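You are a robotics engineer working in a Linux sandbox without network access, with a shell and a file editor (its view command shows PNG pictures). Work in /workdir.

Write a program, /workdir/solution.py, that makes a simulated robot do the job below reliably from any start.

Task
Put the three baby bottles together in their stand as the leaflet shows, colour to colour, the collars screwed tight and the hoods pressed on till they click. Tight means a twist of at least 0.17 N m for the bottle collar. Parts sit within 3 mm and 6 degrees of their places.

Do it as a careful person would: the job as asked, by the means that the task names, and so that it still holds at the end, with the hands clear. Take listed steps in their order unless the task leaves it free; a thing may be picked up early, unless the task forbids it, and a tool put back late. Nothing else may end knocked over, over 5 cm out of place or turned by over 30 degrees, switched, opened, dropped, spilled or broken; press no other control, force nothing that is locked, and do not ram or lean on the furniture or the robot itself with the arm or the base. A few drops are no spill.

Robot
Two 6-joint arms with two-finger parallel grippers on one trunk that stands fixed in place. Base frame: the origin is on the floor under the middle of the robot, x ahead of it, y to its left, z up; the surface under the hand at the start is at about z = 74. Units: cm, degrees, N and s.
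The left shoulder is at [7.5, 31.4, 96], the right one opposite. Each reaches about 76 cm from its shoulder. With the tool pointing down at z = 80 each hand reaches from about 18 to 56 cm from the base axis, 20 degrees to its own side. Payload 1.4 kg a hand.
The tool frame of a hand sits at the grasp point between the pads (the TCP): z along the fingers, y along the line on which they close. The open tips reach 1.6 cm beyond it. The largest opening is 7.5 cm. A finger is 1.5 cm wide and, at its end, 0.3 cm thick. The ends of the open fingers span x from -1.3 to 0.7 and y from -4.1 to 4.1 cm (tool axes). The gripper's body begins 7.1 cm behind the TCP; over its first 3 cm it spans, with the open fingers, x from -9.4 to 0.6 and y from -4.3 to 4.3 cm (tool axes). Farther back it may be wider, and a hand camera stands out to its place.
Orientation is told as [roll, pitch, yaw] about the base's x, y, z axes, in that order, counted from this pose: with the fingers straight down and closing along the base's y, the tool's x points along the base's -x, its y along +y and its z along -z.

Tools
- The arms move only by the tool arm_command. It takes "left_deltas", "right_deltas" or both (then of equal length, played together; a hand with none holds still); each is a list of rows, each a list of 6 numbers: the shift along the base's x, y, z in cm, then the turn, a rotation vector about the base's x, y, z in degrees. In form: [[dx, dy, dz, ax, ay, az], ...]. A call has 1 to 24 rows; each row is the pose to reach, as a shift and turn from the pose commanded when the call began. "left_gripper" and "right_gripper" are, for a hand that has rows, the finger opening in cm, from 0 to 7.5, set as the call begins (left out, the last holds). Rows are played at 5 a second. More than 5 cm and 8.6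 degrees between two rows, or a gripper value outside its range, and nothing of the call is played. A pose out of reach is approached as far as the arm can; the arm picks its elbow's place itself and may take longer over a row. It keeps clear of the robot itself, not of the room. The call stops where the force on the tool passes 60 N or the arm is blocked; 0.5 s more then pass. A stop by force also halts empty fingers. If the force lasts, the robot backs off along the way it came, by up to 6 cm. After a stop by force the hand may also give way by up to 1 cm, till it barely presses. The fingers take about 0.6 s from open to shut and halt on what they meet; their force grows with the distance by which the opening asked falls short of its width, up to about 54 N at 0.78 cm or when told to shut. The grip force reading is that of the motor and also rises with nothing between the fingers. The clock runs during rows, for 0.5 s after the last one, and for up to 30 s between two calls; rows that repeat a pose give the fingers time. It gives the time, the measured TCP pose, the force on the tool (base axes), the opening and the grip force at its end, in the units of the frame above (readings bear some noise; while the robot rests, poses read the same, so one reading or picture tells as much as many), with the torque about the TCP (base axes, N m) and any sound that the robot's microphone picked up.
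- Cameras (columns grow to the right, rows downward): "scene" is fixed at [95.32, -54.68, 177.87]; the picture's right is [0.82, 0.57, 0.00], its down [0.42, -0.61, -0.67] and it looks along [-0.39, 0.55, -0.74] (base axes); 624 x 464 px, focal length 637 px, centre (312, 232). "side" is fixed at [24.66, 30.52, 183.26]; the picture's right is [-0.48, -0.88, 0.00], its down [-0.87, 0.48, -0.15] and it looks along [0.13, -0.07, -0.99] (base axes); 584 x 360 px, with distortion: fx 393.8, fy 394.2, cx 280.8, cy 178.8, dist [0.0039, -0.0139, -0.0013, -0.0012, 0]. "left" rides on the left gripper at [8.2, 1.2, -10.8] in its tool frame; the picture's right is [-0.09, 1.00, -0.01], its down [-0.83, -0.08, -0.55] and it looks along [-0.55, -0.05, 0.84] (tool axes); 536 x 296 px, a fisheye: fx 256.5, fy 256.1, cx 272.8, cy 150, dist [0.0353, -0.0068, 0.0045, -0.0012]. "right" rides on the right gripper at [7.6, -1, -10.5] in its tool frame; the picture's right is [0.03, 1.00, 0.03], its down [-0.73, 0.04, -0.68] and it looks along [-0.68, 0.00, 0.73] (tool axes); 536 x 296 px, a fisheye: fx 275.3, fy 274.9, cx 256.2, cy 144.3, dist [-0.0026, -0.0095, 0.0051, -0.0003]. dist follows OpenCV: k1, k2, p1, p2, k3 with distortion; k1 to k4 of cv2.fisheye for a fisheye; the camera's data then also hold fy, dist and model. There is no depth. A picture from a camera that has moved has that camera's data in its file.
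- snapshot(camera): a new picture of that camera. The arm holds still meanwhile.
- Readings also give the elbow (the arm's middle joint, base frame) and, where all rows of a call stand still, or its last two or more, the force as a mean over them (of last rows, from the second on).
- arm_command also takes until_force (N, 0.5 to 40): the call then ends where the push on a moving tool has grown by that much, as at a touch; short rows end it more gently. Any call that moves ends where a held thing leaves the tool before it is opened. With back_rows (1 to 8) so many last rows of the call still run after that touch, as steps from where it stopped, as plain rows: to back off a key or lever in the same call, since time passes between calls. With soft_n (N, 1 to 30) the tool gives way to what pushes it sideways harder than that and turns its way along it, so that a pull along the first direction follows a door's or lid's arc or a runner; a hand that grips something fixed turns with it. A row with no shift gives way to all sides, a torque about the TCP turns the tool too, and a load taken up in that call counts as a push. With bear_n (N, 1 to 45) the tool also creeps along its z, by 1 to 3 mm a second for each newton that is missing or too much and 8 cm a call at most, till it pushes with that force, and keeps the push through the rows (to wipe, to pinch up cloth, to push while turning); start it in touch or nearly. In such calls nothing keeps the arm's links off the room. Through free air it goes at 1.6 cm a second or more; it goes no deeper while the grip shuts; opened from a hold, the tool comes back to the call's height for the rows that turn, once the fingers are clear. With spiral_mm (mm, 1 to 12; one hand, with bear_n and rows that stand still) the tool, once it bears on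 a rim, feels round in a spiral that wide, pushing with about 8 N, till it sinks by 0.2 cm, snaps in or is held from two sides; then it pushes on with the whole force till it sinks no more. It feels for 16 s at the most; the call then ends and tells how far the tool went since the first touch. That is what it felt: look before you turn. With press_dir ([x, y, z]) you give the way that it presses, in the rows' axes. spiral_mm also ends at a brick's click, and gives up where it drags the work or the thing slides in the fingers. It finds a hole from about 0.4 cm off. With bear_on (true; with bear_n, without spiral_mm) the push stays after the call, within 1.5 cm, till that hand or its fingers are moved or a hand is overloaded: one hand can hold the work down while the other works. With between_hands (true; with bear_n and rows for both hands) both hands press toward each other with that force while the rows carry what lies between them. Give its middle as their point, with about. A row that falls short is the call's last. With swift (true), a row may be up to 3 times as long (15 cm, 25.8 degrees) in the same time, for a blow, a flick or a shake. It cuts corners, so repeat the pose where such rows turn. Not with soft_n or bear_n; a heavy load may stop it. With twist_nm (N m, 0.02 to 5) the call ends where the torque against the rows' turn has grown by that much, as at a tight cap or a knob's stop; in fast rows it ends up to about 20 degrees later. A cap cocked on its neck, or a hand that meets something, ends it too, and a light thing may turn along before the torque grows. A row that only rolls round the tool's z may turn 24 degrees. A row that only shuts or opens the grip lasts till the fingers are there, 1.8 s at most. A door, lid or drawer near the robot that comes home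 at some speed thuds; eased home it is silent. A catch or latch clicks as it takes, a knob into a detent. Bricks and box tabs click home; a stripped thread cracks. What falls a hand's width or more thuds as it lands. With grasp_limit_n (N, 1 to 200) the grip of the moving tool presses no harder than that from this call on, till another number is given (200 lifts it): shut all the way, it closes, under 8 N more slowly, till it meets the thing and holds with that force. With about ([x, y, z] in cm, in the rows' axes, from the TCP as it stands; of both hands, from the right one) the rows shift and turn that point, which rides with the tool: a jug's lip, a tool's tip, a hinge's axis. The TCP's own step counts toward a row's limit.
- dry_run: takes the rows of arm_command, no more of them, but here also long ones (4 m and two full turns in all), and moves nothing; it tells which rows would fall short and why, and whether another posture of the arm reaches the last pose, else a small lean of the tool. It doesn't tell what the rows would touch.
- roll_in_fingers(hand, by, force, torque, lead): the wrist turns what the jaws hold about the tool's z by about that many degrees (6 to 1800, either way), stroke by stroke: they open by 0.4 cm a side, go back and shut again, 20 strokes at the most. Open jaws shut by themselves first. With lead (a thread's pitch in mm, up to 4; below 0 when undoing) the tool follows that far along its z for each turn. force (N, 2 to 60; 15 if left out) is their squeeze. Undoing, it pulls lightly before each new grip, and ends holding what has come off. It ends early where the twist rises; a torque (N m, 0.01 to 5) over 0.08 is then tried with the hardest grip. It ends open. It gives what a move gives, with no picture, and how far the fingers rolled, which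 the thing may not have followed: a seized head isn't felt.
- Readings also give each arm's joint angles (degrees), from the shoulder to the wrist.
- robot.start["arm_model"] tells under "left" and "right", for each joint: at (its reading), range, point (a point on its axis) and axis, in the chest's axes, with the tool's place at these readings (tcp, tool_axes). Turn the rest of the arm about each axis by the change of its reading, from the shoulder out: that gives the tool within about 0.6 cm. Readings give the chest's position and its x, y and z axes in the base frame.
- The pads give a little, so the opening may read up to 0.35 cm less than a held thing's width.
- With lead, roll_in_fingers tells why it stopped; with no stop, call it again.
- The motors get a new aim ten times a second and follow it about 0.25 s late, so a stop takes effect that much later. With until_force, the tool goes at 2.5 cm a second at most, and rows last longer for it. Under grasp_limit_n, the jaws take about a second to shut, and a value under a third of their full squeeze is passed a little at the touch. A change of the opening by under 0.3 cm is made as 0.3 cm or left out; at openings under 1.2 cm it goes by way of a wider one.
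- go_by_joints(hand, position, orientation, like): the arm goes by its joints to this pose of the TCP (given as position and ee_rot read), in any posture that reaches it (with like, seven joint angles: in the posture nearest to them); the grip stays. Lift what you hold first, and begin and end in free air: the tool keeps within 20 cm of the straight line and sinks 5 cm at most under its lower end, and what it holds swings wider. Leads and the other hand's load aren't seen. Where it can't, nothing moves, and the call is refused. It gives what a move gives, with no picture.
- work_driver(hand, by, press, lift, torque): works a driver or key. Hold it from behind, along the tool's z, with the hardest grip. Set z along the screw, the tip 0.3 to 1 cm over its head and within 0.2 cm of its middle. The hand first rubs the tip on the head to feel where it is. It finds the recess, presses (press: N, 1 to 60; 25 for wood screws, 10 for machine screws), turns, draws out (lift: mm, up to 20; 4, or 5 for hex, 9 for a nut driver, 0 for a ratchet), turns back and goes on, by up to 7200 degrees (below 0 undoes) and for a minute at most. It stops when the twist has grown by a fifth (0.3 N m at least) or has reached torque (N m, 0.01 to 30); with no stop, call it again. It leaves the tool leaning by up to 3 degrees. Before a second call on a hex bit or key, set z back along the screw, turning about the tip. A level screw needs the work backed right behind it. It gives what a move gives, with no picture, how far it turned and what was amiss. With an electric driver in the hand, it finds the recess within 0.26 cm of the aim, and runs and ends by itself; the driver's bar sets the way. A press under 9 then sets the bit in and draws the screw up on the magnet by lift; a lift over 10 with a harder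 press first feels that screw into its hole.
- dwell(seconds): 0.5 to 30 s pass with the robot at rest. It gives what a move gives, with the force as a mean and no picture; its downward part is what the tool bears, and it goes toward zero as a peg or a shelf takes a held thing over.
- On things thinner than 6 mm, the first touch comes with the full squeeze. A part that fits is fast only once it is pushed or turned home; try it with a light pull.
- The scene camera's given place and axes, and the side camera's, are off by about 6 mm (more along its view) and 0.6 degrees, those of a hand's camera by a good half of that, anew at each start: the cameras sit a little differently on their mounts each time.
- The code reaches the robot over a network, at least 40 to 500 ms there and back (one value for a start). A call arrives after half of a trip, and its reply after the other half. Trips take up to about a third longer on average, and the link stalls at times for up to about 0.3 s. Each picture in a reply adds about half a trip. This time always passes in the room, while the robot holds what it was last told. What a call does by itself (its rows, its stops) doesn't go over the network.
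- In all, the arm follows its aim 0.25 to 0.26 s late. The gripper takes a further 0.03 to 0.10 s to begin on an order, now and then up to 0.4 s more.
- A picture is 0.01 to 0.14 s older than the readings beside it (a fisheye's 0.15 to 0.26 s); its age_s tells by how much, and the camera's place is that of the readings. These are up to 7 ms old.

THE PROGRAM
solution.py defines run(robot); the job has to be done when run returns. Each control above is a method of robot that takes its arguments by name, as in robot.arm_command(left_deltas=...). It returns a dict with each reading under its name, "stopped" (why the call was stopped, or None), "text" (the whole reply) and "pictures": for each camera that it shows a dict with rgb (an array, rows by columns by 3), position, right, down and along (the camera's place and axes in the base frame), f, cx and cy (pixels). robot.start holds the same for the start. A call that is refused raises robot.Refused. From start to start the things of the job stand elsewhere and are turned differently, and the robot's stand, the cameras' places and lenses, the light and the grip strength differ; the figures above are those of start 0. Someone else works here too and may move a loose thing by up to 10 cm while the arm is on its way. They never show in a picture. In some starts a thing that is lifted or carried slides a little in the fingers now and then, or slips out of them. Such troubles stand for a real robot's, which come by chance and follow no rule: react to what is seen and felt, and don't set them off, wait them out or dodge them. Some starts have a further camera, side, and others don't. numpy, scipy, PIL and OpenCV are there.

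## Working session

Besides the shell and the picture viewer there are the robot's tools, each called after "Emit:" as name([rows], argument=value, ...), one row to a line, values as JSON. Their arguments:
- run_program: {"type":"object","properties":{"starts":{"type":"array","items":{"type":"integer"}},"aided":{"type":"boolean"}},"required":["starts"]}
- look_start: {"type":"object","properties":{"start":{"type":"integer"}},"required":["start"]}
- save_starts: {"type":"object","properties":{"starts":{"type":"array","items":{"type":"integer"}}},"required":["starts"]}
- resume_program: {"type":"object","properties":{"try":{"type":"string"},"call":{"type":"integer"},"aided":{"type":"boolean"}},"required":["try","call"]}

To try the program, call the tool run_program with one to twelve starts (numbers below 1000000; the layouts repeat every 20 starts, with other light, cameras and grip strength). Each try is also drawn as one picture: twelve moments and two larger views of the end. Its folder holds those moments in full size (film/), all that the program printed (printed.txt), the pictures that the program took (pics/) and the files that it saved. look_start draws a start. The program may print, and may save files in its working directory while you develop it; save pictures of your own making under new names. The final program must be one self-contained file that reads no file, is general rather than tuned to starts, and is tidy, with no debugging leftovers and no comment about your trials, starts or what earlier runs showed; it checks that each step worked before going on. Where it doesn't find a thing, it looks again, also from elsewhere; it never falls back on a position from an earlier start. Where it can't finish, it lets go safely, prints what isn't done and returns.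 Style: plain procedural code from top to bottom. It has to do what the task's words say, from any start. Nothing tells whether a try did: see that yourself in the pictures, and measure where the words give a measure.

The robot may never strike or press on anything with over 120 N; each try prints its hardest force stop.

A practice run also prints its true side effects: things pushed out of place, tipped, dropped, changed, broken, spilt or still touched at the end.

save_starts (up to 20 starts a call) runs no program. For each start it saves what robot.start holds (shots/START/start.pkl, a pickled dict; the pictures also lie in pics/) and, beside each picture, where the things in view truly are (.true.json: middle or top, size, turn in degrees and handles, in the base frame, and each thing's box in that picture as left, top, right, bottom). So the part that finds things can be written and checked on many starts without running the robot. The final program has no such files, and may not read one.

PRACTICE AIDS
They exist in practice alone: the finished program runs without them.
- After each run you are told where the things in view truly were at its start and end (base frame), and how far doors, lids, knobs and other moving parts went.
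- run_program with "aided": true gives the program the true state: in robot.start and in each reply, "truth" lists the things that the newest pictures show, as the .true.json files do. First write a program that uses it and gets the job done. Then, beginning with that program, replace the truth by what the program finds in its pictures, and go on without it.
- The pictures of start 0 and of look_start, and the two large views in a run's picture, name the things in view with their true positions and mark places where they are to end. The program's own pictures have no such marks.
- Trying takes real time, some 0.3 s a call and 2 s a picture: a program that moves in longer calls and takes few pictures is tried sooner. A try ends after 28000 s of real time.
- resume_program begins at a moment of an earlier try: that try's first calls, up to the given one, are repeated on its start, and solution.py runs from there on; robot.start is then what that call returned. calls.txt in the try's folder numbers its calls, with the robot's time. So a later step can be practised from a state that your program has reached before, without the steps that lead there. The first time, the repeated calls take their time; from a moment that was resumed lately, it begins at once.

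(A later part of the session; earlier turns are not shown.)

```bash
cd /workdir && cat src/c_move.py src/d_see.py
```

```text
# ================================================================ moving

def take_reading(reply):
    """Note the newest reading, and follow each joint's play and drift."""
    LINK["now"] = reply
    LINK["clicks"] += any(sound in str(reply.get("heard")) for sound in ("snap", "click"))
    for hand, arm in ARM.items():
        axes = Rotation.from_euler("xyz", reply[hand + "_ee_rot"], degrees=True).as_matrix()
        q = inverse(hand, np.array(reply[hand + "_position"], float), axes @ TOOL_DOWN)
        if q is None:
            continue
        step = q - arm["q"]
        step[np.abs(step) < np.radians(0.02)] = 0
        arm["q"] = q
        arm["play"] = np.clip(arm["play"] - step / PLAY_WIDTH, -1, 1)
        keep = np.exp(-np.sqrt(np.abs(step) / np.radians(8)))
        rows = arm["index"][DRIFT]
        cov = BELIEF["cov"]
        arm["cal"][DRIFT] *= keep
        cov[rows] *= keep[:, None]
        cov[:, rows] *= keep
        cov[rows, rows] += (1 - keep ** 2) * CALIBRATION_SD[DRIFT] ** 2


def jaw_width(hand):
    return LINK["now"][hand + "_gripper_width"]


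def wrench(hand):
    return np.r_[LINK["now"][hand + "_force"], LINK["now"][hand + "_moment"]]


def anchor(hand):
    """After a call that ended early: make the motors aim at the very pose that they read."""
    now, robot = LINK["now"], LINK["robot"]
    ARM[hand]["aim"] = ARM[hand]["q"]
    try:
        take_reading(robot.go_by_joints(hand=hand, position=now[hand + "_position"],
                                        orientation=now[hand + "_ee_rot"], like=now[hand + "_joint angles"]))
    except robot.Refused:
        pass


def play_aims(hand, aims, opening=None, **options):
    """Send the motors' aim through these joint angles, one row each."""
    arm = ARM[hand]
    for first in range(0, len(aims), 24):
        part = aims[first:first + 24]
        point, axes = forward(hand, arm["aim"])
        rows = []
        for aim in part:
            row_point, row_axes = forward(hand, aim)
            rows.append(np.r_[row_point - point, np.degrees(turn_vector(row_axes @ axes.T))].tolist())
        order = {hand + "_deltas": rows, **options}
        if opening is not None:
            order[hand + "_gripper"] = float(opening)
        reply = LINK["robot"].arm_command(**order)
        take_reading(reply)
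        arm["aim"] = np.array(part[-1])
        if reply["stopped"] or any("out of reach" in key for key in reply):
            for each in HANDS:
                anchor(each)
            raise Trouble(reply["stopped"] or "the %s arm fell short of a pose" % hand)


def in_rows(hand, waypoints, speed, start=None):
    """Rows from the present aim, or from start, through these joint angles, at most speed cm apart."""
    rows, last = [], ARM[hand]["aim"] if start is None else start
    for goal in waypoints:
        count = 1
        while True:
            steps = np.linspace(last, goal, count + 1)
            poses = [forward(hand, q) for q in steps]
            worst = max(max(np.linalg.norm(b[0] - a[0]) / speed,
                            np.linalg.norm(turn_vector(b[1] @ a[1].T)) / np.radians(7.5))
                        for a, b in zip(poses, poses[1:]))
            if worst <= 1:
                break
            count = max(count + 1, int(count * worst))
        rows += list(steps[1:])
        last = goal
    return rows


def line_joints(hand, start, goal, spacing):
    """Joint angles along the straight line between two poses; None if it leaves the reach."""
    twist = turn_vector(goal[1] @ start[1].T)
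    length = max(np.linalg.norm(goal[0] - start[0]) / spacing, np.linalg.norm(twist) / np.radians(6.5))
    count = max(1, int(np.ceil(length)))
    path = [joints_for(hand, start[0] + k * (goal[0] - start[0]), turn(k * twist) @ start[1],
                       0.03 if k == 1 else 0.01) for k in np.linspace(0, 1, count + 1)[1:]]
    return None if any(q is None for q in path) else path


def with_lead(hand, path, share=0.75):
    """Aims that lead each moving joint by its friction and its play, so that it keeps to the path."""
    arm = ARM[hand]
    slack = arm["cal"][PLAY]
    last, side, aims = arm["q"] + slack * arm["play"], np.zeros(6), []
    for q in path:
        moves = np.abs(q - last) > np.radians(0.05)
        side = np.where(moves, np.sign(q - last), side)
        last = np.where(moves, q, last)
        aims.append(np.where(side == 0, arm["q"], q + side * (slack + share * DEAD_BAND)))
    return aims


def follow(hand, path, opening=None):
    play_aims(hand, in_rows(hand, with_lead(hand, path), 4.8), opening)


def pose_error(hand, point, axes, lever):
    """How far the TCP, or a point that rides at lever from it, is off its place."""
    now_point, now_axes = hand_pose(hand)
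    return max(np.linalg.norm(now_point - point),
               np.linalg.norm(now_point + now_axes @ lever - point - axes @ lever))


def settle(hand, point, axes, within, lever=(0, 0, 3)):
    """Nudge the joints through their friction till the hand is at the pose."""
    arm = ARM[hand]
    for _ in range(6):
        goal = joints_for(hand, point, axes, 0.0)
        if goal is None or pose_error(hand, point, axes, lever) <= within:
            return
        slack = arm["cal"][PLAY]
        miss = goal - arm["q"] - slack * arm["play"]
        side = np.sign(miss)
        travel = miss + slack * (side + arm["play"]) * np.minimum(1, np.abs(miss) / np.radians(0.12))
        lead = np.maximum((arm["aim"] - arm["q"]) * side, 0.7 * DEAD_BAND)
        lead = np.minimum(lead, DEAD_BAND + np.radians(0.9))
        aim = np.where(np.abs(miss) > np.radians(0.04), arm["q"] + travel + side * lead, arm["aim"])
        play_aims(hand, in_rows(hand, [np.clip(aim, LOWER, UPPER)], 2.0))


def go(hand, point, axes, speed=3.5, within=None, opening=None, lever=(0, 0, 3)):
    """Move the hand in a straight line; with within, end that close to the pose."""
    path = line_joints(hand, hand_pose(hand), (point, axes), speed)
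    if path is None:
        raise Trouble("the %s hand cannot reach a pose" % hand)
    follow(hand, path, opening)
    if within is not None:
        settle(hand, point, axes, within, lever)


def rise(hand, height):
    point, axes = hand_pose(hand)
    go(hand, point + height * UP, axes, speed=1.5)


def set_jaws(hand, opening, force=200, rows=5):
    play_aims(hand, [ARM[hand]["aim"]] * rows, opening, grasp_limit_n=force)


def bearing_down(hand, q, force):
    """The aim that makes the hand at q push down with this force."""
    return q - jacobian(hand, q)[2] * force / STIFFNESS


def press(hand, force):
    """Push down where the hand is; a force of zero lets the arm relax."""
    play_aims(hand, in_rows(hand, [bearing_down(hand, ARM[hand]["q"], force)], 0.8))

# ================================================================ pictures

def project(shot, points):
    """Pixels of points given in a hand camera's frame."""
    radius = np.hypot(points[..., 0], points[..., 1]) + 1e-9
    angle = np.arctan2(radius, points[..., 2])
    scale = angle * np.polyval(np.r_[shot["dist"][::-1], 1], angle ** 2) / radius
    return points[..., :2] * scale[..., None] * [shot["f"], shot["fy"]] + [shot["cx"], shot["cy"]]


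def rays(shot, pixels):
    """Unit rays of pixels, in a hand camera's frame."""
    plane = (np.asarray(pixels, float) - [shot["cx"], shot["cy"]]) / [shot["f"], shot["fy"]]
    bent = np.linalg.norm(plane, axis=-1, keepdims=True) + 1e-9
    angle = bent
    for _ in range(5):
        angle = bent / np.polyval(np.r_[shot["dist"][::-1], 1], angle ** 2)
    return np.concatenate([plane / bent * np.sin(angle), np.cos(angle)], axis=-1)


def sample(image, pixels):
    flat = pixels.astype(np.float32).reshape(len(pixels), -1, 2)
    values = cv2.remap(image, flat[..., 0], flat[..., 1], cv2.INTER_LINEAR,
                       borderMode=cv2.BORDER_REPLICATE)
    return values.reshape(pixels.shape[:-1] + image.shape[2:])


def picture_pose(picture):
    u, _, v = np.linalg.svd(np.c_[picture["right"], picture["down"], picture["along"]])
    return np.array(picture["position"], float), u @ v


def take_shot(hand):
    """A picture of a hand's camera, with the arm's state when it was taken."""
    arm = ARM[hand]
    shot = dict(LINK["robot"].snapshot(camera=hand)["pictures"][hand])
    place, axes = picture_pose(shot)
    tool = axes @ arm["mount"][1].T
    q = inverse(hand, place - tool @ arm["mount"][0], tool)
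    q = arm["q"] if q is None else q
    shot.update(hand=hand, q=q, torques=weight_torques(hand, q), play=arm["play"].copy(),
                opening=jaw_width(hand))
    return develop(shot)


def develop(shot):
    """Add the colour and edge images that the fits work on."""
    lab = cv2.cvtColor(shot["rgb"].astype(np.float32) / 255, cv2.COLOR_RGB2Lab)
    smooth = cv2.GaussianBlur(lab * np.float32([0.8, 1, 1]), (0, 0), 0.7)
    gx = cv2.Scharr(smooth, cv2.CV_32F, 1, 0) / 32
    gy = cv2.Scharr(smooth, cv2.CV_32F, 0, 1) / 32
    xx, yy, xy = (gx * gx).sum(2), (gy * gy).sum(2), (gx * gy).sum(2)
    grain = cv2.GaussianBlur(np.dstack([xx - yy, 2 * xy]) / (xx + yy + 4)[..., None], (0, 0), 0.8)
    shot.update(lab=lab, smooth=smooth, grain=grain, free=free_view(shot))
    return shot


def camera_pose(shot, holder=None, cal=None):
    """The camera's place and axes: in the table frame, or in its own hand's if that is the holder."""
    arm = ARM[shot["hand"]]
    cal = arm["cal"] if cal is None else cal
    place = arm["mount"][0] + cal[MOUNT][:3]
    axes = turn(cal[MOUNT][3:]) @ arm["mount"][1]
    if holder:
        return place, axes
    point, tool = true_hand(shot["hand"], cal, shot["q"], shot["torques"], shot["play"])
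    return point + tool @ place, tool @ axes


def camera_jacobian(shot, holder):
    """Shift and turn of the camera per unit of each calibration value."""
    key = ("jacobian", holder)
    if key not in shot:
        cal = ARM[shot["hand"]]["cal"]
        place, axes = camera_pose(shot, holder)
        columns = []
        for change in np.eye(len(cal)) * 1e-4:
            new_place, new_axes = camera_pose(shot, holder, cal + change)
            spin = new_axes @ axes.T
            columns.append(np.r_[new_place - place, spin[2, 1], spin[0, 2], spin[1, 0]] / 1e-4)
        shot[key] = np.array(columns).T
    return shot[key]


def free_view(shot):
    """Where the picture is not taken up by the hand itself."""
    place, axes = camera_pose(shot, shot["hand"])
    taken = np.zeros(shot["rgb"].shape[:2], np.uint8)
    for corners in hand_hulls(shot["opening"]):
        share = np.linspace(0, 1, 9)[:, None, None, None]
        points = (corners[:, None] * share + corners[None] * (1 - share)).reshape(-1, 3)
        pixels = np.round(project(shot, (points - place) @ axes)).astype(np.int32)
        cv2.fillConvexPoly(taken, cv2.convexHull(pixels), 1)
    taken = cv2.dilate(taken, np.ones((5, 5), np.uint8))
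    taken[:4] = taken[-4:] = taken[:, :4] = taken[:, -4:] = 1
    return taken == 0


def hand_hulls(opening):
    """Corners of the fingers' sections and of the gripper's body, in the tool frame."""
    hulls = []
    for side, pair in itertools.product((-1, 1), zip(FINGER, FINGER[1:])):
        hulls.append(np.array([[x, side * (opening / 2 + y), z] for z, far, *faces in pair
                               for x in (FINGER_BACK, far) for y in faces]))
    wide = max(opening / 2 + FINGER[-1, 3], 4.3)
    return hulls + [np.array(list(itertools.product((-9.4, FINGER_BACK), (-wide, wide), (-11, -6.1))))]


# ================================================================ outlines of the parts

def circle(radius, height, step):
    """Points of a level circle, their tangents and their outward directions."""
    count = max(12, int(2 * np.pi * radius / step))
    angles = (np.arange(count) + 0.5) * 2 * np.pi / count
    out = np.c_[np.cos(angles), np.sin(angles), np.zeros(count)]
    return out * radius + height * UP, np.cross(UP, out), out


def hidden_by(profile, points, eye, grow):
    """Which points a round part hides from the eye; all in that part's frame."""
    low, high = profile[:, 1].min(), profile[:, 1].max()
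    reach = np.hypot(profile[:, 0].max(), (high - low) / 2)
    towards = eye - points
    distance = np.linalg.norm(towards, axis=1, keepdims=True)
    towards = towards / distance
    nearest = ((UP * (low + high) / 2 - points) * towards).sum(1, keepdims=True)
    along = np.clip(nearest + np.linspace(-reach, reach, int(reach * 12)), 0.05, distance)
    probes = points[:, None] + along[..., None] * towards[:, None]
    wall = np.interp(probes[..., 2], profile[1:-1, 1], profile[1:-1, 0])
    return ((probes[..., 2] > low - grow) & (probes[..., 2] < high + grow)
            & (np.hypot(probes[..., 0], probes[..., 1]) < wall + grow)).any(1)


def round_outline(kind, eye, step):
    """Points, tangents and outward normals of the edges that the eye sees on a round part."""
    profile = PROFILE[kind]
    edges = np.diff(profile, axis=0)
    normals = unit(np.c_[edges[:, 1], -edges[:, 0]])
    away, side = np.hypot(eye[0], eye[1]) + 1e-9, np.arctan2(eye[1], eye[0])
    pieces = []
    for k, ((radius, height), edge, normal) in enumerate(zip(profile, edges, normals)):
        cosine = (radius * normal[0] - normal[1] * (eye[2] - height)) / (normal[0] * away + 1e-9)
        if abs(cosine) < 1:
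            for angle in (side + np.arccos(cosine), side - np.arccos(cosine)):
                out = np.array([np.cos(angle), np.sin(angle), 0])
                start, run = radius * out + height * UP, edge[0] * out + edge[1] * UP
                count = int(np.linalg.norm(np.cross(run, unit(eye - start))) / step + 0.5)
                share = (np.arange(count)[:, None] + 0.5) / max(count, 1)
                pieces.append((start + share * run, np.tile(unit(run), (count, 1)),
                               np.tile(normal[0] * out + normal[1] * UP, (count, 1))))
        if k and edges[k - 1, 0] * edge[1] > edges[k - 1, 1] * edge[0]:
            points, tangents, out = circle(radius, height, step)
            below, above = (n[0] * out + n[1] * UP for n in (normals[k - 1], normal))
            a, b = (((eye - points) * n).sum(1, keepdims=True) for n in (below, above))
            rim = (a * b < 0)[:, 0]
            pieces.append((points[rim], tangents[rim], unit(below * abs(b) + above * abs(a))[rim]))
    for radius, height, on_top in MARKINGS[kind]:
        points, tangents, out = circle(radius, height, step)
        shown = (unit(eye - points) * (UP if on_top else out)).sum(1) > 0.2
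        pieces.append((points[shown], tangents[shown], out[shown]))
    points, tangents, out = (np.concatenate(column) for column in zip(*pieces))
    shown = ~hidden_by(profile, points, eye, -0.05)
    return points[shown], tangents[shown], out[shown]


def stand_outline(eye, step):
    """The rims of the stand's holes and its outline."""
    pieces = []
    for k in (-1, 0, 1):
        points, tangents, out = circle(HOLE_RADIUS, STAND_SIZE[2], step)
        pieces.append((points + [k * HOLE_PITCH, 0, 0], tangents, out))
    for axis, sign in itertools.product((0, 1), (-1, 1)):
        out, along = sign * np.eye(3)[axis], np.eye(3)[1 - axis]
        places = np.arange(0.4 - STAND_SIZE[1 - axis], STAND_SIZE[1 - axis] - 0.3, 1.5 * step)[:, None]
        height = 0 if eye @ out > STAND_SIZE[axis] else STAND_SIZE[2]
        pieces.append((out * STAND_SIZE[axis] + places * along + height * UP,
                       np.tile(along, (len(places), 1)), np.tile(out, (len(places), 1))))
    return [np.concatenate(column) for column in zip(*pieces)]


def finger_outline(opening):
    """The outer edge, the tip and the inner edge of both open fingers, in the tool frame."""
    pieces = []
    for side in (-1, 1):
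        outer = [[FINGER_BACK, side * (opening / 2 + y), z] for z, _, _, y in FINGER[:5]]
        inner = [[far, side * (opening / 2 + y), z] for z, far, y, _ in FINGER[:4]]
        tip = [FINGER_BACK, side * opening / 2, FINGER[0, 0]]
        for line, out in ((outer, side), ([tip] + inner, -side)):
            for start, end in zip(np.array(line), np.array(line[1:])):
                count = max(1, int(np.linalg.norm(end - start) / 0.15))
                share = (np.arange(count)[:, None] + 0.5) / count
                pieces.append((start + share * (end - start), np.tile(unit(end - start), (count, 1)),
                               np.tile([0.0, out, 0.0], (count, 1))))
    return [np.concatenate(column) for column in zip(*pieces)]


def seen_from(shot, thing):
    """A thing's origin and axes in the camera's frame; the jaws may have squashed the axes."""
    place, axes = camera_pose(shot, thing["holder"])
    squashed = thing["holder"] and thing["kind"] in SOFT
    squash = min(1, shot["opening"] / GRIP[thing["kind"]][1]) if squashed else 1
    return axes.T @ (thing["at"] - place), axes.T @ np.diag([1, max(squash, 0.6), 1]) @ thing["axes"]


def in_sight(shot, things):
    """The things that could show in this picture, each with its pose in the camera's frame."""
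    return [(thing, *seen_from(shot, thing)) for thing in things
            if thing["shown"] and thing["holder"] in (None, shot["hand"])]


def behind_boxes(shot, points):
    """Which points, in the camera's frame, the stand or the rack hides."""
    place, axes = camera_pose(shot)
    hidden = np.zeros(len(points), bool)
    for origin, box_axes, low, high in BOXES.values():
        eye, towards = (place - origin) @ box_axes, points @ axes.T @ box_axes + 1e-9
        crossings = np.sort([(low + 0.5 - eye) / towards, (high - 0.5 - eye) / towards], axis=0)
        hidden |= np.maximum(crossings[0].max(1), 0) < np.minimum(crossings[1].min(1), 1)
    return hidden


def visible_edges(shot, thing, origin, axes, others):
    """A thing's unhidden edges in the camera's frame, and the share of its outline that they are."""
    eye = -np.linalg.solve(axes, origin)
    step = 2.5 * np.linalg.norm(origin + 2 * axes[:, 2]) / shot["f"]
    points, tangents, out = (stand_outline(eye, step) if thing["kind"] == "stand"
                             else round_outline(thing["kind"], eye, step))
    hung = thing["kind"] == "vent" and not thing["holder"] and thing["at"][2] > 5
    shown = points[:, 2] >= (0 if hung else -np.inf)
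    total = max(shown.sum(), 1)
    points, tangents, out = points @ axes.T + origin, tangents @ axes.T, out @ axes.T
    pixels = np.clip(np.round(project(shot, points)), 0, np.array(shot["free"].shape[::-1]) - 1).astype(int)
    shown &= shot["free"][pixels[:, 1], pixels[:, 0]] & (unit(points)[:, 2] > 0.52)
    shown &= ~behind_boxes(shot, points)
    for other, other_origin, other_axes in others:
        if other is thing or other["kind"] == "stand" or not shown.any():
            continue
        profile = PROFILE[other["kind"]]
        middle = other_origin + other_axes[:, 2] * (profile[0, 1] + profile[-1, 1]) / 2
        near = shown & (np.linalg.norm(np.cross(unit(points), middle), axis=1) < np.ptp(profile[:, 1]) / 2 + 3)
        if near.any():
            into = np.linalg.inv(other_axes)
            shown[near] = ~hidden_by(profile, (points[near] - other_origin) @ into.T, -into @ other_origin, 0.1)
    return points[shown], tangents[shown], out[shown], shown.sum() / total


# ================================================================ fitting outlines to pictures

def edge_pixels(shot, points, tangents, out):
    """Pixels of edge points, the edges' outward normals, and the pixels moved per cm."""
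    pixels = project(shot, points)
    slopes = (project(shot, points[:, None] + np.eye(3) * 1e-3) - pixels[:, None]) / 1e-3
    normals = unit(np.einsum("nij,ni->nj", slopes, tangents)[:, ::-1] * [1, -1])
    across = np.einsum("nij,nj->ni", slopes, normals)
    sign = np.where((across * out).sum(1) < 0, -1, 1)[:, None]
    return pixels, normals * sign, across * sign


def best_shift(shot, pixels, normals, spread):
    """The shift of an outline, within its expected spread, that lays it best on the picture's edges."""
    reach = int(min(3 * np.sqrt(np.linalg.eigvalsh(spread)[1]) + 1, 36))
    stride = 1 + reach // 14
    grid = np.arange(-(reach // stride), reach // stride + 1) * stride
    shifts = np.stack(np.meshgrid(grid, grid), -1).reshape(-1, 2)
    some = slice(None, None, 1 + len(pixels) // 90)
    nx, ny = normals[some].T
    grain = sample(shot["grain"], pixels[some, None] + shifts)
    score = np.einsum("nsk,kn->s", grain, np.array([nx * nx - ny * ny, 2 * nx * ny])) / len(nx)
    unlikely = np.einsum("si,ij,sj->s", shifts, np.linalg.inv(spread + np.eye(2)), shifts)
    return shifts[np.argmax(score - 0.012 * unlikely)]


def find_edges(shot, pixels, normals, reach):
    """Along each normal: the offset of the likeliest edge and its weight."""
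    offsets = np.arange(-reach - 1, reach + 1.01, 0.5)
    values = sample(shot["smooth"], pixels[:, None] + offsets[:, None] * normals[:, None])
    slope = np.linalg.norm(values[:, 2:] - values[:, :-2], axis=2)
    before, middle, after, offsets = slope[:, :-2], slope[:, 1:-1], slope[:, 2:], offsets[2:-2]
    merit = np.where((middle >= before) & (middle > after), middle * np.exp(-0.5 * (offsets / reach) ** 2), 0)
    best = (np.arange(len(pixels)), merit.argmax(1))
    bend = np.minimum((before - 2 * middle + after)[best], -1e-6)
    strength = middle[best] * (merit[best] > 0)
    return (offsets[best[1]] + np.clip(0.25 * (before - after)[best] / bend, -0.5, 0.5),
            strength ** 2 / (strength ** 2 + 6))


def fit_edges(shot, edges, origin, cov):
    """Fit edges to the picture, given the covariance of their shift and turn about origin.

    Gives that shift and turn, the information on it, and the share of the edges that matched.
    """
    points, tangents, out = edges
    prior = np.linalg.inv(cov + np.eye(6) * 1e-9)
    arms = points - origin
    centre = points.mean(0)
    slopes = (project(shot, centre + np.eye(3) * 1e-3) - project(shot, centre)).T / 1e-3
    lever = slopes @ np.c_[np.eye(3), np.cross(np.eye(3), centre - origin).T]
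    trust = min(1.0, 30 / len(points)) / 0.35 ** 2
    change = np.zeros(6)
    pixels, normals, _ = edge_pixels(shot, points, tangents, out)
    spread = lever @ cov @ lever.T
    if np.trace(spread) > 0.7:
        shift = best_shift(shot, pixels, normals, spread)
        change = cov @ lever.T @ np.linalg.solve(spread + 0.1 * np.eye(2), shift)
    for reach in (3.0, 2.5, 2.0, 1.5) if np.trace(spread) > 0.7 else (2.0, 1.5):
        spin = turn(change[3:]).T
        pixels, normals, across = edge_pixels(shot, origin + change[:3] + arms @ spin, tangents @ spin, out @ spin)
        miss, weight = find_edges(shot, pixels, normals, reach)
        rows = np.c_[across, np.cross(arms @ spin, across)]
        step = np.zeros(6)
        for _ in range(3):
            robust = trust * weight / (1 + ((miss - rows @ step) / (0.35 * reach)) ** 2)
            information = rows.T @ (rows * robust[:, None])
            step = np.linalg.solve(information + prior, rows.T @ (robust * miss) - prior @ change)
        change = change + step
    nx, ny = normals.T
    grain = sample(shot["grain"], pixels)
    aligned = grain[:, 0] * (nx * nx - ny * ny) + grain[:, 1] * 2 * nx * ny
    match = np.mean((np.abs(miss - rows @ step) < 0.9) & (aligned > 0.15))
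    return change, information, match


# ================================================================ the estimate

def new_rows(count):
    size = len(BELIEF["cov"])
    BELIEF["cov"] = np.pad(BELIEF["cov"], (0, count))
    return np.arange(size, size + count)


def forget(rows, deviations):
    """Make these values independent of all else, and uncertain by so much."""
    cov = BELIEF["cov"]
    cov[rows] = 0
    cov[:, rows] = 0
    cov[rows, rows] = np.square(deviations)


def put_thing(thing, at, axes, deviations, holder=None):
    """Say where a thing is taken to be: on the table's frame, or riding in a hand's."""
    if "index" not in thing:
        thing["index"] = new_rows(6)
        THINGS.append(thing)
    thing.update(at=np.array(at, float), axes=axes, holder=holder, shown=True)
    forget(thing["index"], deviations)


def loosen(things, pivot, deviations):
    """Allow for these things having shifted, and turned about the pivot, as one."""
    rows = np.concatenate([thing["index"] for thing in things])
    motion = np.vstack([np.block([[np.eye(3), np.cross(np.eye(3), thing["at"] - pivot).T],
                                  [np.zeros((3, 3)), np.eye(3)]]) for thing in things]) * deviations
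    BELIEF["cov"][np.ix_(rows, rows)] += motion @ motion.T


def sensitivity(shot, thing):
    """The rows of the estimate that a thing's look depends on, and how it moves with them."""
    place, axes = camera_pose(shot, thing["holder"])
    camera = camera_jacobian(shot, thing["holder"])
    moved = np.vstack([camera[:3] + np.cross(camera[3:].T, thing["at"] - place).T, camera[3:]])
    rows, slopes = ARM[shot["hand"]]["index"], -moved
    if "index" in thing:
        rows, slopes = np.r_[rows, thing["index"]], np.c_[slopes, np.eye(6)]
    return rows, np.kron(np.eye(2), axes.T) @ slopes


def absorb(rows, slopes, change, information):
    """Kalman update of arms and things with one fitted outline."""
    cov = BELIEF["cov"]
    link = cov[:, rows] @ slopes.T
    spread = slopes @ link[rows] + np.eye(6) * 1e-9
    step = link @ np.linalg.solve(spread, change)
    cov -= link @ np.linalg.solve(np.eye(6) + information @ spread, information) @ link.T
    cov[:] = (cov + cov.T) / 2
    for arm in ARM.values():
        arm["cal"] += step[arm["index"]]
    for thing in THINGS:
        part = step[thing["index"]]
        thing["at"] = thing["at"] + part[:3]
        thing["axes"] = turn(part[3:]) @ thing["axes"]


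def observe(shot, thing):
    """Fit one thing and learn from it. True if it is there, False if not, None if it is out of view."""
    origin, axes = seen_from(shot, thing)
    if unit(origin + 2 * axes[:, 2])[2] < 0.3:
        return None
    *edges, share = visible_edges(shot, thing, origin, axes, in_sight(shot, THINGS))
    if len(edges[0]) < 14 or share < 0.25:
        return None
    rows, slopes = sensitivity(shot, thing)
    cov = slopes @ BELIEF["cov"][np.ix_(rows, rows)] @ slopes.T
    change, information, match = fit_edges(shot, edges, origin, cov)
    thing["match"] = match
    if match < (0.45 if thing["kind"] == "bottle" else 0.55):
        return False if share > 0.5 else None
    absorb(rows, slopes, change, information * (0.3 if thing["kind"] == "bottle" else 1))
    return True


def observe_fingers(shot):
    """Learn how the camera sits on the hand from where the open fingers show."""
    fingers = {"at": np.zeros(3), "axes": np.eye(3), "holder": shot["hand"]}
    origin, axes = seen_from(shot, fingers)
    points, tangents, out = (column @ axes.T for column in finger_outline(shot["opening"]))
    rows, slopes = sensitivity(shot, fingers)
    cov = slopes @ BELIEF["cov"][np.ix_(rows, rows)] @ slopes.T
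    fits = []
    for depth in (0, -1, 1, -2, 2):
        shift = unit(origin) * depth * np.sqrt(unit(origin) @ cov[:3, :3] @ unit(origin))
        change, information, match = fit_edges(shot, (points + origin + shift, tangents, out), origin + shift, cov)
        fits.append((match, change + np.r_[shift, 0, 0, 0], information))
    match, change, information = max(fits, key=lambda fit: fit[0])
    if match > 0.7:
        absorb(rows, slopes, change, information)
        shot["free"] = free_view(shot)


def look(hand, shot=None):
    """Take a picture and bring the estimate up to date with it."""
    shot = shot or take_shot(hand)
    order = sorted(in_sight(shot, THINGS), key=lambda seen: (
        seen[0]["kind"] == "bottle", np.trace(BELIEF["cov"][np.ix_(seen[0]["index"], seen[0]["index"])]) > 0.1,
        seen[0]["kind"] != "stand", np.linalg.norm(seen[1])))
    for thing in THINGS:
        thing["seen"] = None
    for thing, _, _ in order:
        thing["seen"] = observe(shot, thing)
        if thing["kind"] == "stand":
            BOXES["stand"] = (thing["at"], thing["axes"], STAND_SIZE * [-1, -1, 0], STAND_SIZE)
    return shot


def begin(robot):
    """Set up the arms' state from the first reading."""
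    start = robot.start
    for state in (LINK, ARM, THINGS, BOXES, STACKS):
        state.clear()
    LINK.update(robot=robot, clicks=0)
    STACKS.update({colour: [] for colour in COLOURS})
    BELIEF["cov"] = np.zeros((0, 0))
    for hand in HANDS:
        point = np.array(start[hand + "_position"], float)
        tool = Rotation.from_euler("xyz", start[hand + "_ee_rot"], degrees=True).as_matrix() @ TOOL_DOWN
        place, axes = picture_pose(start["pictures"][hand])
        q = inverse(hand, point, tool)
        ARM[hand] = {"q": q, "aim": q, "play": np.zeros(6), "cal": CALIBRATION.copy(),
                     "index": new_rows(len(CALIBRATION)),
                     "mount": (tool.T @ (place - point), tool.T @ axes)}
    doubt_arms()
    take_reading(start)


def doubt_arms():
    """Give the calibration its first uncertainty; the table's height is shared by both arms."""
    for arm in ARM.values():
        forget(arm["index"], CALIBRATION_SD)
    heights = [arm["index"][2] for arm in ARM.values()]
    BELIEF["cov"][np.ix_(heights, heights)] += 0.8 ** 2
```

```bash
cd /workdir && cat src/f_plan.py src/g_work.py
```

```text
# ================================================================ keeping clear

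def world_pose(thing):
    """A thing's origin and axes in the table frame, whether or not it is held."""
    if thing["holder"] is None:
        return thing["at"], thing["axes"]
    point, axes = hand_pose(thing["holder"])
    return point + axes @ thing["at"], axes @ thing["axes"]


def held_by(hand):
    return [thing for thing in THINGS if thing["holder"] == hand]


def hand_points(hand, opening):
    """Points all over the fingers, the gripper's body and the camera, in the tool frame."""
    depths = np.array([1.55, 0.8, 0, -0.8, -1.6, -2.6, -3.7, -4.9, -6.15])
    sections = zip(depths, *(np.interp(-depths, -FINGER[:, 0], FINGER[:, k]) for k in (1, 2, 3)))
    fingers = [[x, side * (opening / 2 + y), z] for z, far, *faces in sections
               for x in np.linspace(far, FINGER_BACK, int(3 - 0.6 * far)) for y in faces for side in (-1, 1)]
    body = itertools.product(np.linspace(-9.4, FINGER_BACK, 7), np.linspace(-4.5, 4.5, 7), [-7])
    wrist = itertools.product(np.linspace(-9.4, FINGER_BACK, 5), (-5.5, -2, 2, 5.5), (-9.5, -12))
    camera = ARM[hand]["mount"][0] + list(itertools.product((-4, -1.5, 1.7), (-1.7, 1.7), (-2, 1.2)))
    return np.vstack([fingers, list(body), list(wrist), camera])


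def load_points(hand):
    """Points all over what the hand holds, in the tool frame."""
    rings = [thing["at"] + circle(radius, height, 9)[0] @ thing["axes"].T
             for thing in held_by(hand) for radius, bottom, top in SOLID[thing["kind"]]
             for height in np.arange(bottom, top, 2.0)]
    return np.vstack(rings + [np.zeros((0, 3))])


def obstacle_boxes(hand):
    """The boxes that a hand has to keep out of, the other hand among them."""
    other = HANDS[1 - HANDS.index(hand)]
    pose, camera = hand_pose(other), ARM[other]["mount"][0]
    return [*BOXES.values(), (np.zeros(3), np.eye(3), *BEAM), (*pose, camera - 2, camera + 2),
            (*pose, np.array([-9.4, -6, -22]), np.array([FINGER_BACK, 6, -4])),
            (*pose, np.array([-5, -4.8, -4]), np.array([FINGER_BACK, 4.8, FINGER[0, 0]]))]


def distances(hand, cloud, ignore=()):
    """How far points in the table frame are from the boxes and from the parts that the hand doesn't hold."""
    least = np.full(cloud.shape[:-1], np.inf)
    for origin, axes, low, high in obstacle_boxes(hand):
        local = (cloud - origin) @ axes
        least = np.minimum(least, np.maximum(low - local, local - high).max(-1))
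    for thing in THINGS:
        if (thing["shown"] and thing["kind"] in SOLID and thing["holder"] != hand
                and not any(thing is other for other in ignore)):
            origin, axes = world_pose(thing)
            x, y, z = np.moveaxis((cloud - origin) @ axes, -1, 0)
            for radius, bottom, top in SOLID[thing["kind"]]:
                least = np.minimum(least, np.max([np.hypot(x, y) - radius, bottom - z, z - top], axis=0))
    return least


def room(hand, poses, points, ignore=()):
    """For each pose, the least gap around points that ride on the hand.

    The fingertips may come closer to what lies below them than the rest may.
    """
    cloud = np.array([point + points @ axes.T for point, axes in poses])
    cloud[..., 2] += np.clip(points[:, 2] - 0.4, 0, 1.1) * (points[:, 2] <= FINGER[0, 0])
    return np.minimum(distances(hand, cloud, ignore), cloud[..., 2]).min(1)


def raised(hand, pose, height):
    """The pose lifted to a height, and drawn toward the shoulder as far as the reach demands."""
    point, axes = np.r_[pose[0][:2], max(pose[0][2], height)], pose[1]
    inward = unit((SHOULDER[hand] - point) * [1, 1, 0])
    for pull in range(0, 22, 2):
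        if joints_for(hand, point + pull * inward, axes) is not None:
            return point + pull * inward, axes
    return pose


def travel(hand, point, axes, opening=None):
    """Go to a pose in free air by the lowest way that keeps clear of everything."""
    arm, start, goal = ARM[hand], hand_pose(hand), (point, axes)
    points = np.vstack([hand_points(hand, max(opening or 0, jaw_width(hand))), load_points(hand)])
    ways = []
    for height in (0, 9, 13, 17, 20, 23, 26, 29, 32):
        first, last = raised(hand, start, height), raised(hand, goal, height)
        up, down = line_joints(hand, start, first, 3.0), line_joints(hand, last, goal, 3.0)
        over = joints_for(hand, *last)
        if down is None or over is None:
            continue
        up = up or [arm["q"]]
        path = up + in_rows(hand, [over], 4.0, up[-1]) + down
        poses = [true_hand(hand, arm["cal"], q, weight_torques(hand, q), 0.0)
                 for q in [arm["q"]] + in_rows(hand, path, 1.5, arm["q"])]
        gaps = room(hand, poses, points)
        track = np.array([pose[0][:2] for pose in poses])
        wanted = np.min([gaps[end] - 0.2 + 0.4 * np.linalg.norm(track - track[end], axis=1)
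                         for end in (0, -1)], axis=0)
        ways.append(((gaps - np.minimum(wanted, 1.8)).min(), path))
        if ways[-1][0] >= 0:
            break
    spare, path = max(ways, key=lambda way: way[0], default=(-np.inf, None))
    if spare < -1.0:
        raise Trouble("the %s hand has no clear way" % hand)
    follow(hand, path, opening)


def high_pose(hand, swivel, reach, pitch, twist):
    point = SHOULDER[hand] * [1, 1, 0] + about(2, np.radians(swivel)) @ [reach, 0, min(24 + pitch / 2, 27)]
    return point, tool_axes(*np.radians([swivel + twist, pitch]))


def park(hand):
    """Take a hand out of the other one's way."""
    point, axes = high_pose(hand, *PARK[hand])
    if np.linalg.norm(hand_pose(hand)[0] - point) > 4:
        travel(hand, point, axes)


# ================================================================ choosing poses

def swing(start, end):
    """The smallest rotation that takes one direction to another."""
    normal = np.cross(start, end)
    return turn(unit(normal) * np.arctan2(np.linalg.norm(normal), start @ end))


def hand_yaw(hand):
    axes = hand_pose(hand)[1]
    return np.arctan2(-axes[0, 1], axes[1, 1])


def grasp_pose(thing, yaw, pitch):
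    """The hand's pose that has the fingertips at their height on a part."""
    axes, along = tool_axes(yaw, pitch), thing["axes"][:, 2]
    corners = np.array([[x, 0, FINGER[0, 0]] for x in (FINGER[0, 1], FINGER_BACK)])
    drop = -((corners - PAD) @ axes.T @ along).min()
    return thing["at"] + (GRIP[thing["kind"]][0] + drop) * along - axes @ PAD, axes


def grip_of(thing, pose):
    """How a thing that stands free would sit in a hand at this pose."""
    return {"kind": thing["kind"], "at": (thing["at"] - pose[0]) @ pose[1], "axes": pose[1].T @ thing["axes"]}


def grip_pitch(grip):
    """The hand's pitch that has the held part upright."""
    return np.arctan2(-grip["axes"][0, 2], -grip["axes"][2, 2])


def carry_pose(grip, at, yaw):
    """The hand's pose that has the held part upright at this place."""
    axes = tool_axes(yaw, grip_pitch(grip))
    axes = swing(axes @ grip["axes"][:, 2], UP) @ axes
    return at - axes @ grip["at"], axes


def pose_cost(hand, pose, lift, points, ignore):
    """How awkward it is to work at a pose and rise from it; infinite if it can't be done."""
    joints = [joints_for(hand, pose[0] + height * UP, pose[1], 0.1) for height in (0, lift)]
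    if any(q is None for q in joints):
        return np.inf
    gap = room(hand, [pose], points, ignore)[0]
    if gap < 0.3:
        return np.inf
    stretch = max(0, np.radians(55) - min(q[2] for q in joints))
    return abs(joints[0][4]) + abs(joints[0][5]) + 30 * stretch ** 2 + 4 * max(0, 1.3 - gap)


def yaw_costs(hand, grip, at, lift, ignore=()):
    """The hand's yaws around a place, and the cost of having the held part there at each."""
    yaws = bearing(hand, at) + np.radians(np.arange(-105, 106, 15))
    points = hand_points(hand, GRIP[grip["kind"]][2])
    return yaws, np.array([pose_cost(hand, carry_pose(grip, at, yaw), lift, points, ignore) for yaw in yaws])


def widest_sweep(yaws, costs):
    """The ends of the longest unbroken run of easy yaws."""
    runs = [[yaw for yaw, _ in run] for easy, run in
            itertools.groupby(zip(yaws, costs), lambda pair: pair[1] < min(costs.min() + 1.3, 99)) if easy]
    best = max(runs, key=len, default=[0])
    return best[0], best[-1]


def grasps(hand, thing, most_pitch):
    """The ways to take a thing: for each pitch the cost, the best yaw and that pitch."""
    points = hand_points(hand, GRIP[thing["kind"]][2])
    yaws = bearing(hand, thing["at"]) + np.radians(np.arange(-105, 106, 15))
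    found = []
    for pitch in np.radians(np.arange(6, most_pitch + 1, 4)):
        cost, yaw = min((pose_cost(hand, grasp_pose(thing, yaw, pitch), lift_height(thing), points, [thing]), yaw)
                        for yaw in yaws)
        if cost < np.inf:
            found.append((cost + 5 * abs(pitch - np.radians(10)), yaw, pitch))
    return found


def lift_height(thing):
    """How far the hand goes straight down to take a thing, and straight up with it."""
    return {"bottle": 6.5, "vent": 9.8, "teat": 4.5, "collar": 3.5, "hood": 5.0}[thing["kind"]]


# ================================================================ taking and setting down

def name(thing):
    return "the %s %s" % (thing["colour"], thing["kind"])


def seat(colour, kind):
    """Where a part belongs: over the hole of that colour, in line with the parts already there."""
    stand = next(thing for thing in THINGS if thing["kind"] == "stand")
    hole = stand["at"] + stand["axes"][:, 0] * stand["holes"][colour]
    below = [thing for thing in STACKS[colour] if not thing["holder"] and thing["kind"] != kind]
    tops = [thing["at"] + thing["axes"][:, 2] * (SEAT["vent"] - SEAT[thing["kind"]]) for thing in below]
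    centre = hole if not tops else np.mean(tops[1:], axis=0) if kind == "collar" else tops[-1]
    return np.r_[centre[:2], SEAT[kind]]


def restack(colour):
    """Take the parts of a hole to stand upright in it again, wherever its play has left them."""
    stack = STACKS[colour]
    STACKS[colour] = []
    hole = seat(colour, "bottle")
    STACKS[colour] = stack
    for thing in stack:
        put_thing(thing, np.r_[hole[:2], SEAT[thing["kind"]]], np.eye(3), [0.05, 0.05, 0.05, 0.008, 0.008, 0])
    loosen(stack, hole, [0.13, 0.13, 0.02, 0.004, 0.004, 0])


def take_hold(hand, thing, yaw, pitch):
    """From close by: put the open jaws around a part and shut them on it."""
    _, width, _, opening, force = GRIP[thing["kind"]]
    go(hand, *grasp_pose(thing, yaw, pitch), speed=1.5)
    look(hand)
    if thing["seen"] is False:
        raise Trouble("%s is not between the jaws" % name(thing))
    settle(hand, *grasp_pose(thing, yaw, pitch), 0.13, PAD)
    set_jaws(hand, opening, force, rows=8)
    if abs(jaw_width(hand) - width) > (0.9 if thing["kind"] in SOFT else 0.45):
        raise Trouble("the jaws did not shut on %s" % name(thing))
    grip = grip_of(thing, hand_pose(hand))
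    along = grip["axes"][:, 2]
    put_thing(thing, grip["at"] * [1, 0, 1], swing(along, unit(along * [1, 0, 1])) @ grip["axes"],
              [0.1, 0.08, 0.1, 0.012, 0.02, 0.012], hand)
    check_hold(hand, thing)


def check_hold(hand, thing):
    """Look at what the hand holds, and find it anew if it has slid in the fingers."""
    usual = thing.get("usual", 0)
    shot = look(hand)
    if not thing["seen"] or thing["match"] < usual - 0.12:
        for _ in range(2):
            loosen(held_by(hand), PAD, [0.3, 0.03, 0.3, 0.02, 0.1, 0.02])
            thing["seen"] = observe(shot, thing)
    if not thing["seen"]:
        raise Trouble("%s is not in the jaws as it was" % name(thing))
    thing["usual"] = thing["match"]


def pick(hand, thing, yaw, pitch):
    park(HANDS[1 - HANDS.index(hand)])
    over = lift_height(thing) * UP
    point, axes = grasp_pose(thing, yaw, pitch)
    travel(hand, point + over, axes, GRIP[thing["kind"]][2])
    look(hand)
    if not thing["seen"]:
        raise Trouble("%s is not where it was" % name(thing))
    point, axes = grasp_pose(thing, yaw, pitch)
    settle(hand, point + over, axes, 0.3, PAD)
    thing["usual"] = 0
    take_hold(hand, thing, yaw, pitch)
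    go(hand, point + over, axes, speed=1.5)
    check_hold(hand, thing)


def put_down(hand, thing):
    """Stand the held part on a free spot of the table that the left hand reaches with ease."""
    spots = np.array([[x, y, 0.0] for x in range(29, 48, 2) for y in range(-16, 32, 2)])
    free = distances(hand, spots + UP)
    costs = (np.maximum(np.linalg.norm((spots - SHOULDER["left"])[:, :2], axis=1) - 44, 0) / 3
             + np.maximum(7 - free, 0) + np.linalg.norm(spots - world_pose(thing)[0], axis=1) / 30)
    choices = []
    for k in [k for k in np.argsort(costs) if free[k] > 3.8][:30]:
        yaws, hand_costs = yaw_costs(hand, thing, spots[k], lift_height(thing))
        choices.append((costs[k] + hand_costs.min(), k, yaws[hand_costs.argmin()]))
    cost, k, yaw = min(choices, default=(np.inf, 0, 0))
    if cost == np.inf:
        raise Trouble("there is no free spot for %s" % name(thing))
    travel(hand, *carry_pose(thing, spots[k] + 2.5 * UP, yaw))
    check_hold(hand, thing)
    go(hand, *carry_pose(thing, spots[k], yaw), speed=1.0)
    at = world_pose(thing)[0]
    set_jaws(hand, GRIP[thing["kind"]][2])
    put_thing(thing, at * [1, 1, 0], np.eye(3), [0.2, 0.2, 0.01, 0.002, 0.002, 0])
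    rise(hand, lift_height(thing))
    look(hand)


def fetch(thing, colour):
    """Get a part into the left hand, in a grip with which it can go to its place."""
    kind = thing["kind"]
    for _ in range(3):
        choices = []
        for cost, yaw, pitch in grasps("left", thing, MOST_PITCH[kind]):
            grip = grip_of(thing, grasp_pose(thing, yaw, pitch))
            yaws, costs = yaw_costs("left", grip, seat(colour, kind), WAY_DOWN[kind][0], STACKS[colour] + [thing])
            if kind == "collar":
                cost += 3 * max(0, 1.6 - np.ptp(widest_sweep(yaws, costs)))
            choices.append((cost + costs.min(), yaw, pitch))
        cost, yaw, pitch = min(choices, default=(np.inf, 0, 0))
        if cost < np.inf:
            return pick("left", thing, yaw, pitch)
        choices = [(*grasp, hand) for hand in HANDS for grasp in grasps(hand, thing, 54)]
        if not choices:
            break
        _, yaw, pitch, hand = min(choices)
        pick(hand, thing, yaw, pitch)
        put_down(hand, thing)
    raise Trouble("%s cannot be brought within reach" % name(thing))


MOST_PITCH = {"bottle": 54, "vent": 58, "teat": 30, "collar": 34, "hood": 38}


def lower(thing, colour):
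    """Carry the left hand's part over its place and bring it down, lining it up on the way."""
    kind = thing["kind"]
    first, *steps, last = WAY_DOWN[kind]
    yaws, costs = yaw_costs("left", thing, seat(colour, kind), first, STACKS[colour])
    if costs.min() == np.inf:
        raise Trouble("%s cannot go to its place in this grip" % name(thing))
    yaw = yaws[costs.argmin()]
    travel("left", *carry_pose(thing, seat(colour, kind) + first * UP, yaw))
    check_hold("left", thing)
    for height in steps:
        go("left", *carry_pose(thing, seat(colour, kind) + height * UP, yaw), speed=1.2)
        check_hold("left", thing)
        settle("left", *carry_pose(thing, seat(colour, kind) + height * UP, yaw), 0.08, thing["at"])
    go("left", *carry_pose(thing, seat(colour, kind) + last * UP, yaw), speed=0.7)


def let_go(thing, colour):
    """Open the left hand on a part that is in its place."""
    set_jaws("left", GRIP[thing["kind"]][2])
    if not any(thing is other for other in STACKS[colour]):
        STACKS[colour].append(thing)
    restack(colour)


def check_seated(thing, colour):
    """Rise from a part that was let go, and see whether it sits as it should."""
    rise("left", min(lift_height(thing) + 1, 6.5))
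    loosen([thing], thing["at"], [0.1, 0.1, 0.2, 0.04, 0.04, 0])
    look("left")
    off = thing["at"] - seat(colour, thing["kind"])
    if not thing["seen"] or np.abs(off).max() > 0.35 or thing["axes"][2, 2] < np.cos(np.radians(6)):
        raise Trouble("%s does not sit in its place" % name(thing))
    restack(colour)


# ================================================================ collars and hoods

def screw_down(collar, colour):
    """Run the held collar down its thread, stroke by stroke, till the bottle turns with it."""
    turned = 0
    for _ in range(18):
        at = np.r_[seat(colour, "collar")[:2], world_pose(collar)[0][2]]
        low, high = widest_sweep(*yaw_costs("left", collar, at, 0, STACKS[colour]))
        yaws = np.arange(hand_yaw("left"), low, -np.radians(6))
        path = [joints_for("left", *carry_pose(collar, at, yaw)) for yaw in yaws]
        path = list(itertools.takewhile(lambda q: q is not None, path))
        play_aims("left", in_rows("left", [bearing_down("left", q, 8) for q in path], 2.0))
        press("left", 0)
        height, pitch = world_pose(collar)[0][2] - SEAT["collar"], grip_pitch(collar)
        if height < 0.8:
            turned += 6 * len(path)
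        if turned > 560:
            return
        back = [joints_for("left", *carry_pose(collar, np.r_[at[:2], SEAT["collar"] + height], yaw))
                for yaw in np.arange(hand_yaw("left"), high, np.radians(7))]
        let_go(collar, colour)
        collar["at"][2] += height
        loosen([collar], collar["at"], [0.05, 0.05, 0.3 if height > 0.8 else 0.1, 0.01, 0.01, 0])
        follow("left", [q for q in back if q is not None])
        collar["usual"] = 0
        take_hold("left", collar, high, pitch)
    raise Trouble("%s does not take its thread" % name(collar))


def brace_pose(foot):
    """The right hand's pose, level, with its jaws deep around a bottle whose foot is here."""
    axes = tool_axes(bearing("right", foot), np.pi / 2)
    return foot + 3.5 * UP + 0.3 * axes[:, 2], axes


def meeting_place(bottle):
    """Where both hands can work on the bottle in the left one: its foot, and the left hand's sweep."""
    points, choices = hand_points("right", 7.5), []
    for foot in map(np.array, itertools.product(range(26, 42, 3), range(6, 34, 4), (10.0, 13.0, 16.0))):
        point, axes = brace_pose(foot)
        cost = sum(pose_cost("right", (point - back * axes[:, 2], axes), 0, points, held_by("left")) for back in (0, 7))
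        if cost < np.inf and distances("left", foot[None])[0] > 5:
            choices.append((cost + np.linalg.norm(foot - [30, 20, 10]) / 10, len(choices), foot))
    for _, _, foot in sorted(choices):
        low, high = widest_sweep(*yaw_costs("left", bottle, foot, 0))
        if high - low > 1.0:
            return foot, low, high
    raise Trouble("there is no room for both hands at %s" % name(bottle))


def twist(bottle, low):
    """Turn the left hand about the bottle in short steps. True once the twist is that of a tight collar."""
    point, axes = hand_pose("left")
    centre, along = world_pose(bottle)
    angle, most, felt = 0, hand_yaw("left") - low, 0
    while angle < most:
        angle += np.radians(3.5 if felt < 0.25 else 1.2)
        spin = turn(-angle * along[:, 2])
        q = joints_for("left", centre + spin @ (point - centre), spin @ axes)
        if q is None:
            break
        play_aims("left", in_rows("left", [q] * 3, 2.0))
        felt = wrench("left")[5]
        if felt > TIGHT:
            take_reading(LINK["robot"].dwell(seconds=1.0))
            if wrench("left")[5] > TIGHT - 0.08:
                return True
    return False


def tighten(collar, colour):
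    """The bottle spins in its hole, so lift it by the collar and let the right hand hold it against the twist."""
    bottle, stack = STACKS[colour][0], STACKS[colour]
    for thing in stack[:3]:
        put_thing(thing, collar["at"] + collar["axes"][:, 2] * (SEAT[thing["kind"]] - SEAT["collar"]),
                  collar["axes"], [0.03, 0.03, 0.05, 0.003, 0.003, 0.003], "left")
    loosen(stack, PAD, [0.03, 0.03, 0.03, 0.02, 0.02, 0.02])
    rise("left", WAY_DOWN["bottle"][0])
    bottle["usual"] = 0
    check_hold("left", bottle)
    foot, low, high = meeting_place(bottle)
    travel("left", *carry_pose(bottle, foot, high))
    check_hold("left", bottle)
    go("left", *carry_pose(bottle, foot, high), within=0.2, lever=bottle["at"])
    point, axes = brace_pose(world_pose(bottle)[0])
    travel("right", point - 7 * axes[:, 2], axes, 7.5)
    settle("right", point - 7 * axes[:, 2], axes, 0.2)
    go("right", point, axes, speed=1.5, within=0.15)
    tight = False
    for stroke in range(7):
        if stroke:
            follow("left", [joints_for("left", *carry_pose(bottle, foot, yaw), 0)
                            for yaw in np.arange(hand_yaw("left"), high, np.radians(7))])
        set_jaws("right", 0, 35, rows=8)
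        if abs(jaw_width("right") - GRIP["bottle"][1]) < 0.45:
            tight = twist(bottle, low)
        press("left", 0)
        set_jaws("right", 7.5)
        if tight:
            break
    go("right", point - 7 * axes[:, 2], axes, speed=2.0)
    park("right")
    loosen(stack, PAD, [0.05, 0.03, 0.05, 0.02, 0.03, 0.02])
    check_hold("left", bottle)
    lower(bottle, colour)
    let_go(collar, colour)
    if not tight:
        raise Trouble("%s did not come tight" % name(collar))


def press_home(hood, colour, clicks):
    """Press on the hood's top with the fingertips, harder and harder, till it clicks."""
    top, tip, points = hood["at"] + PROFILE["hood"][-1, 1] * UP, np.array([0.5, 0, FINGER[0, 0]]), hand_points("left", 2.0)
    poses = [(top - axes @ tip, axes) for axes in
             (tool_axes(bearing("left", top), pitch) for pitch in np.radians(np.arange(10, 50, 4)))]
    costs = [pose_cost("left", pose, 2, points, STACKS[colour]) + k / 3 for k, pose in enumerate(poses)]
    point, axes = poses[np.argmin(costs)]
    go("left", point + 1.2 * UP, axes, opening=2.0)
    go("left", point + 0.3 * UP, axes, within=0.12)
    for force in (4, 8, 13, 18, 24, 30, 36, 42, 48, 54):
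        if LINK["clicks"] > clicks:
            break
        press("left", force)
    press("left", 0)
    go("left", point + 2 * UP, axes, speed=1.0)
    set_jaws("left", GRIP["hood"][2])
    restack(colour)
    if LINK["clicks"] == clicks:
        raise Trouble("%s did not click" % name(hood))


# ================================================================ the job

def next_part(kind, colour):
    """The loose part of that kind for a bottle; of the teats, which are all alike, the nearest."""
    placed = [thing for stack in STACKS.values() for thing in stack]
    loose = [thing for thing in THINGS if thing["kind"] == kind and thing["colour"] in (colour, "tan")
             and not any(thing is other for other in placed)]
    return min(loose, key=lambda thing: np.linalg.norm(thing["at"] - SHOULDER["left"]))


def fit_part(kind, colour):
    thing = next_part(kind, colour)
    fetch(thing, colour)
    clicks = LINK["clicks"]
    lower(thing, colour)
    if kind == "collar":
        screw_down(thing, colour)
        tighten(thing, colour)
    else:
        let_go(thing, colour)
    check_seated(thing, colour)
    if kind == "hood" and LINK["clicks"] == clicks:
        press_home(thing, colour, clicks)


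def survey(hand):
    """Pictures of the table from all of a hand's high poses."""
    park(HANDS[1 - HANDS.index(hand)])
    shots = []
    for pose in SURVEY[hand]:
        travel(hand, *high_pose(hand, *pose), 7.5)
        shots.append(look(hand))
    return shots
```

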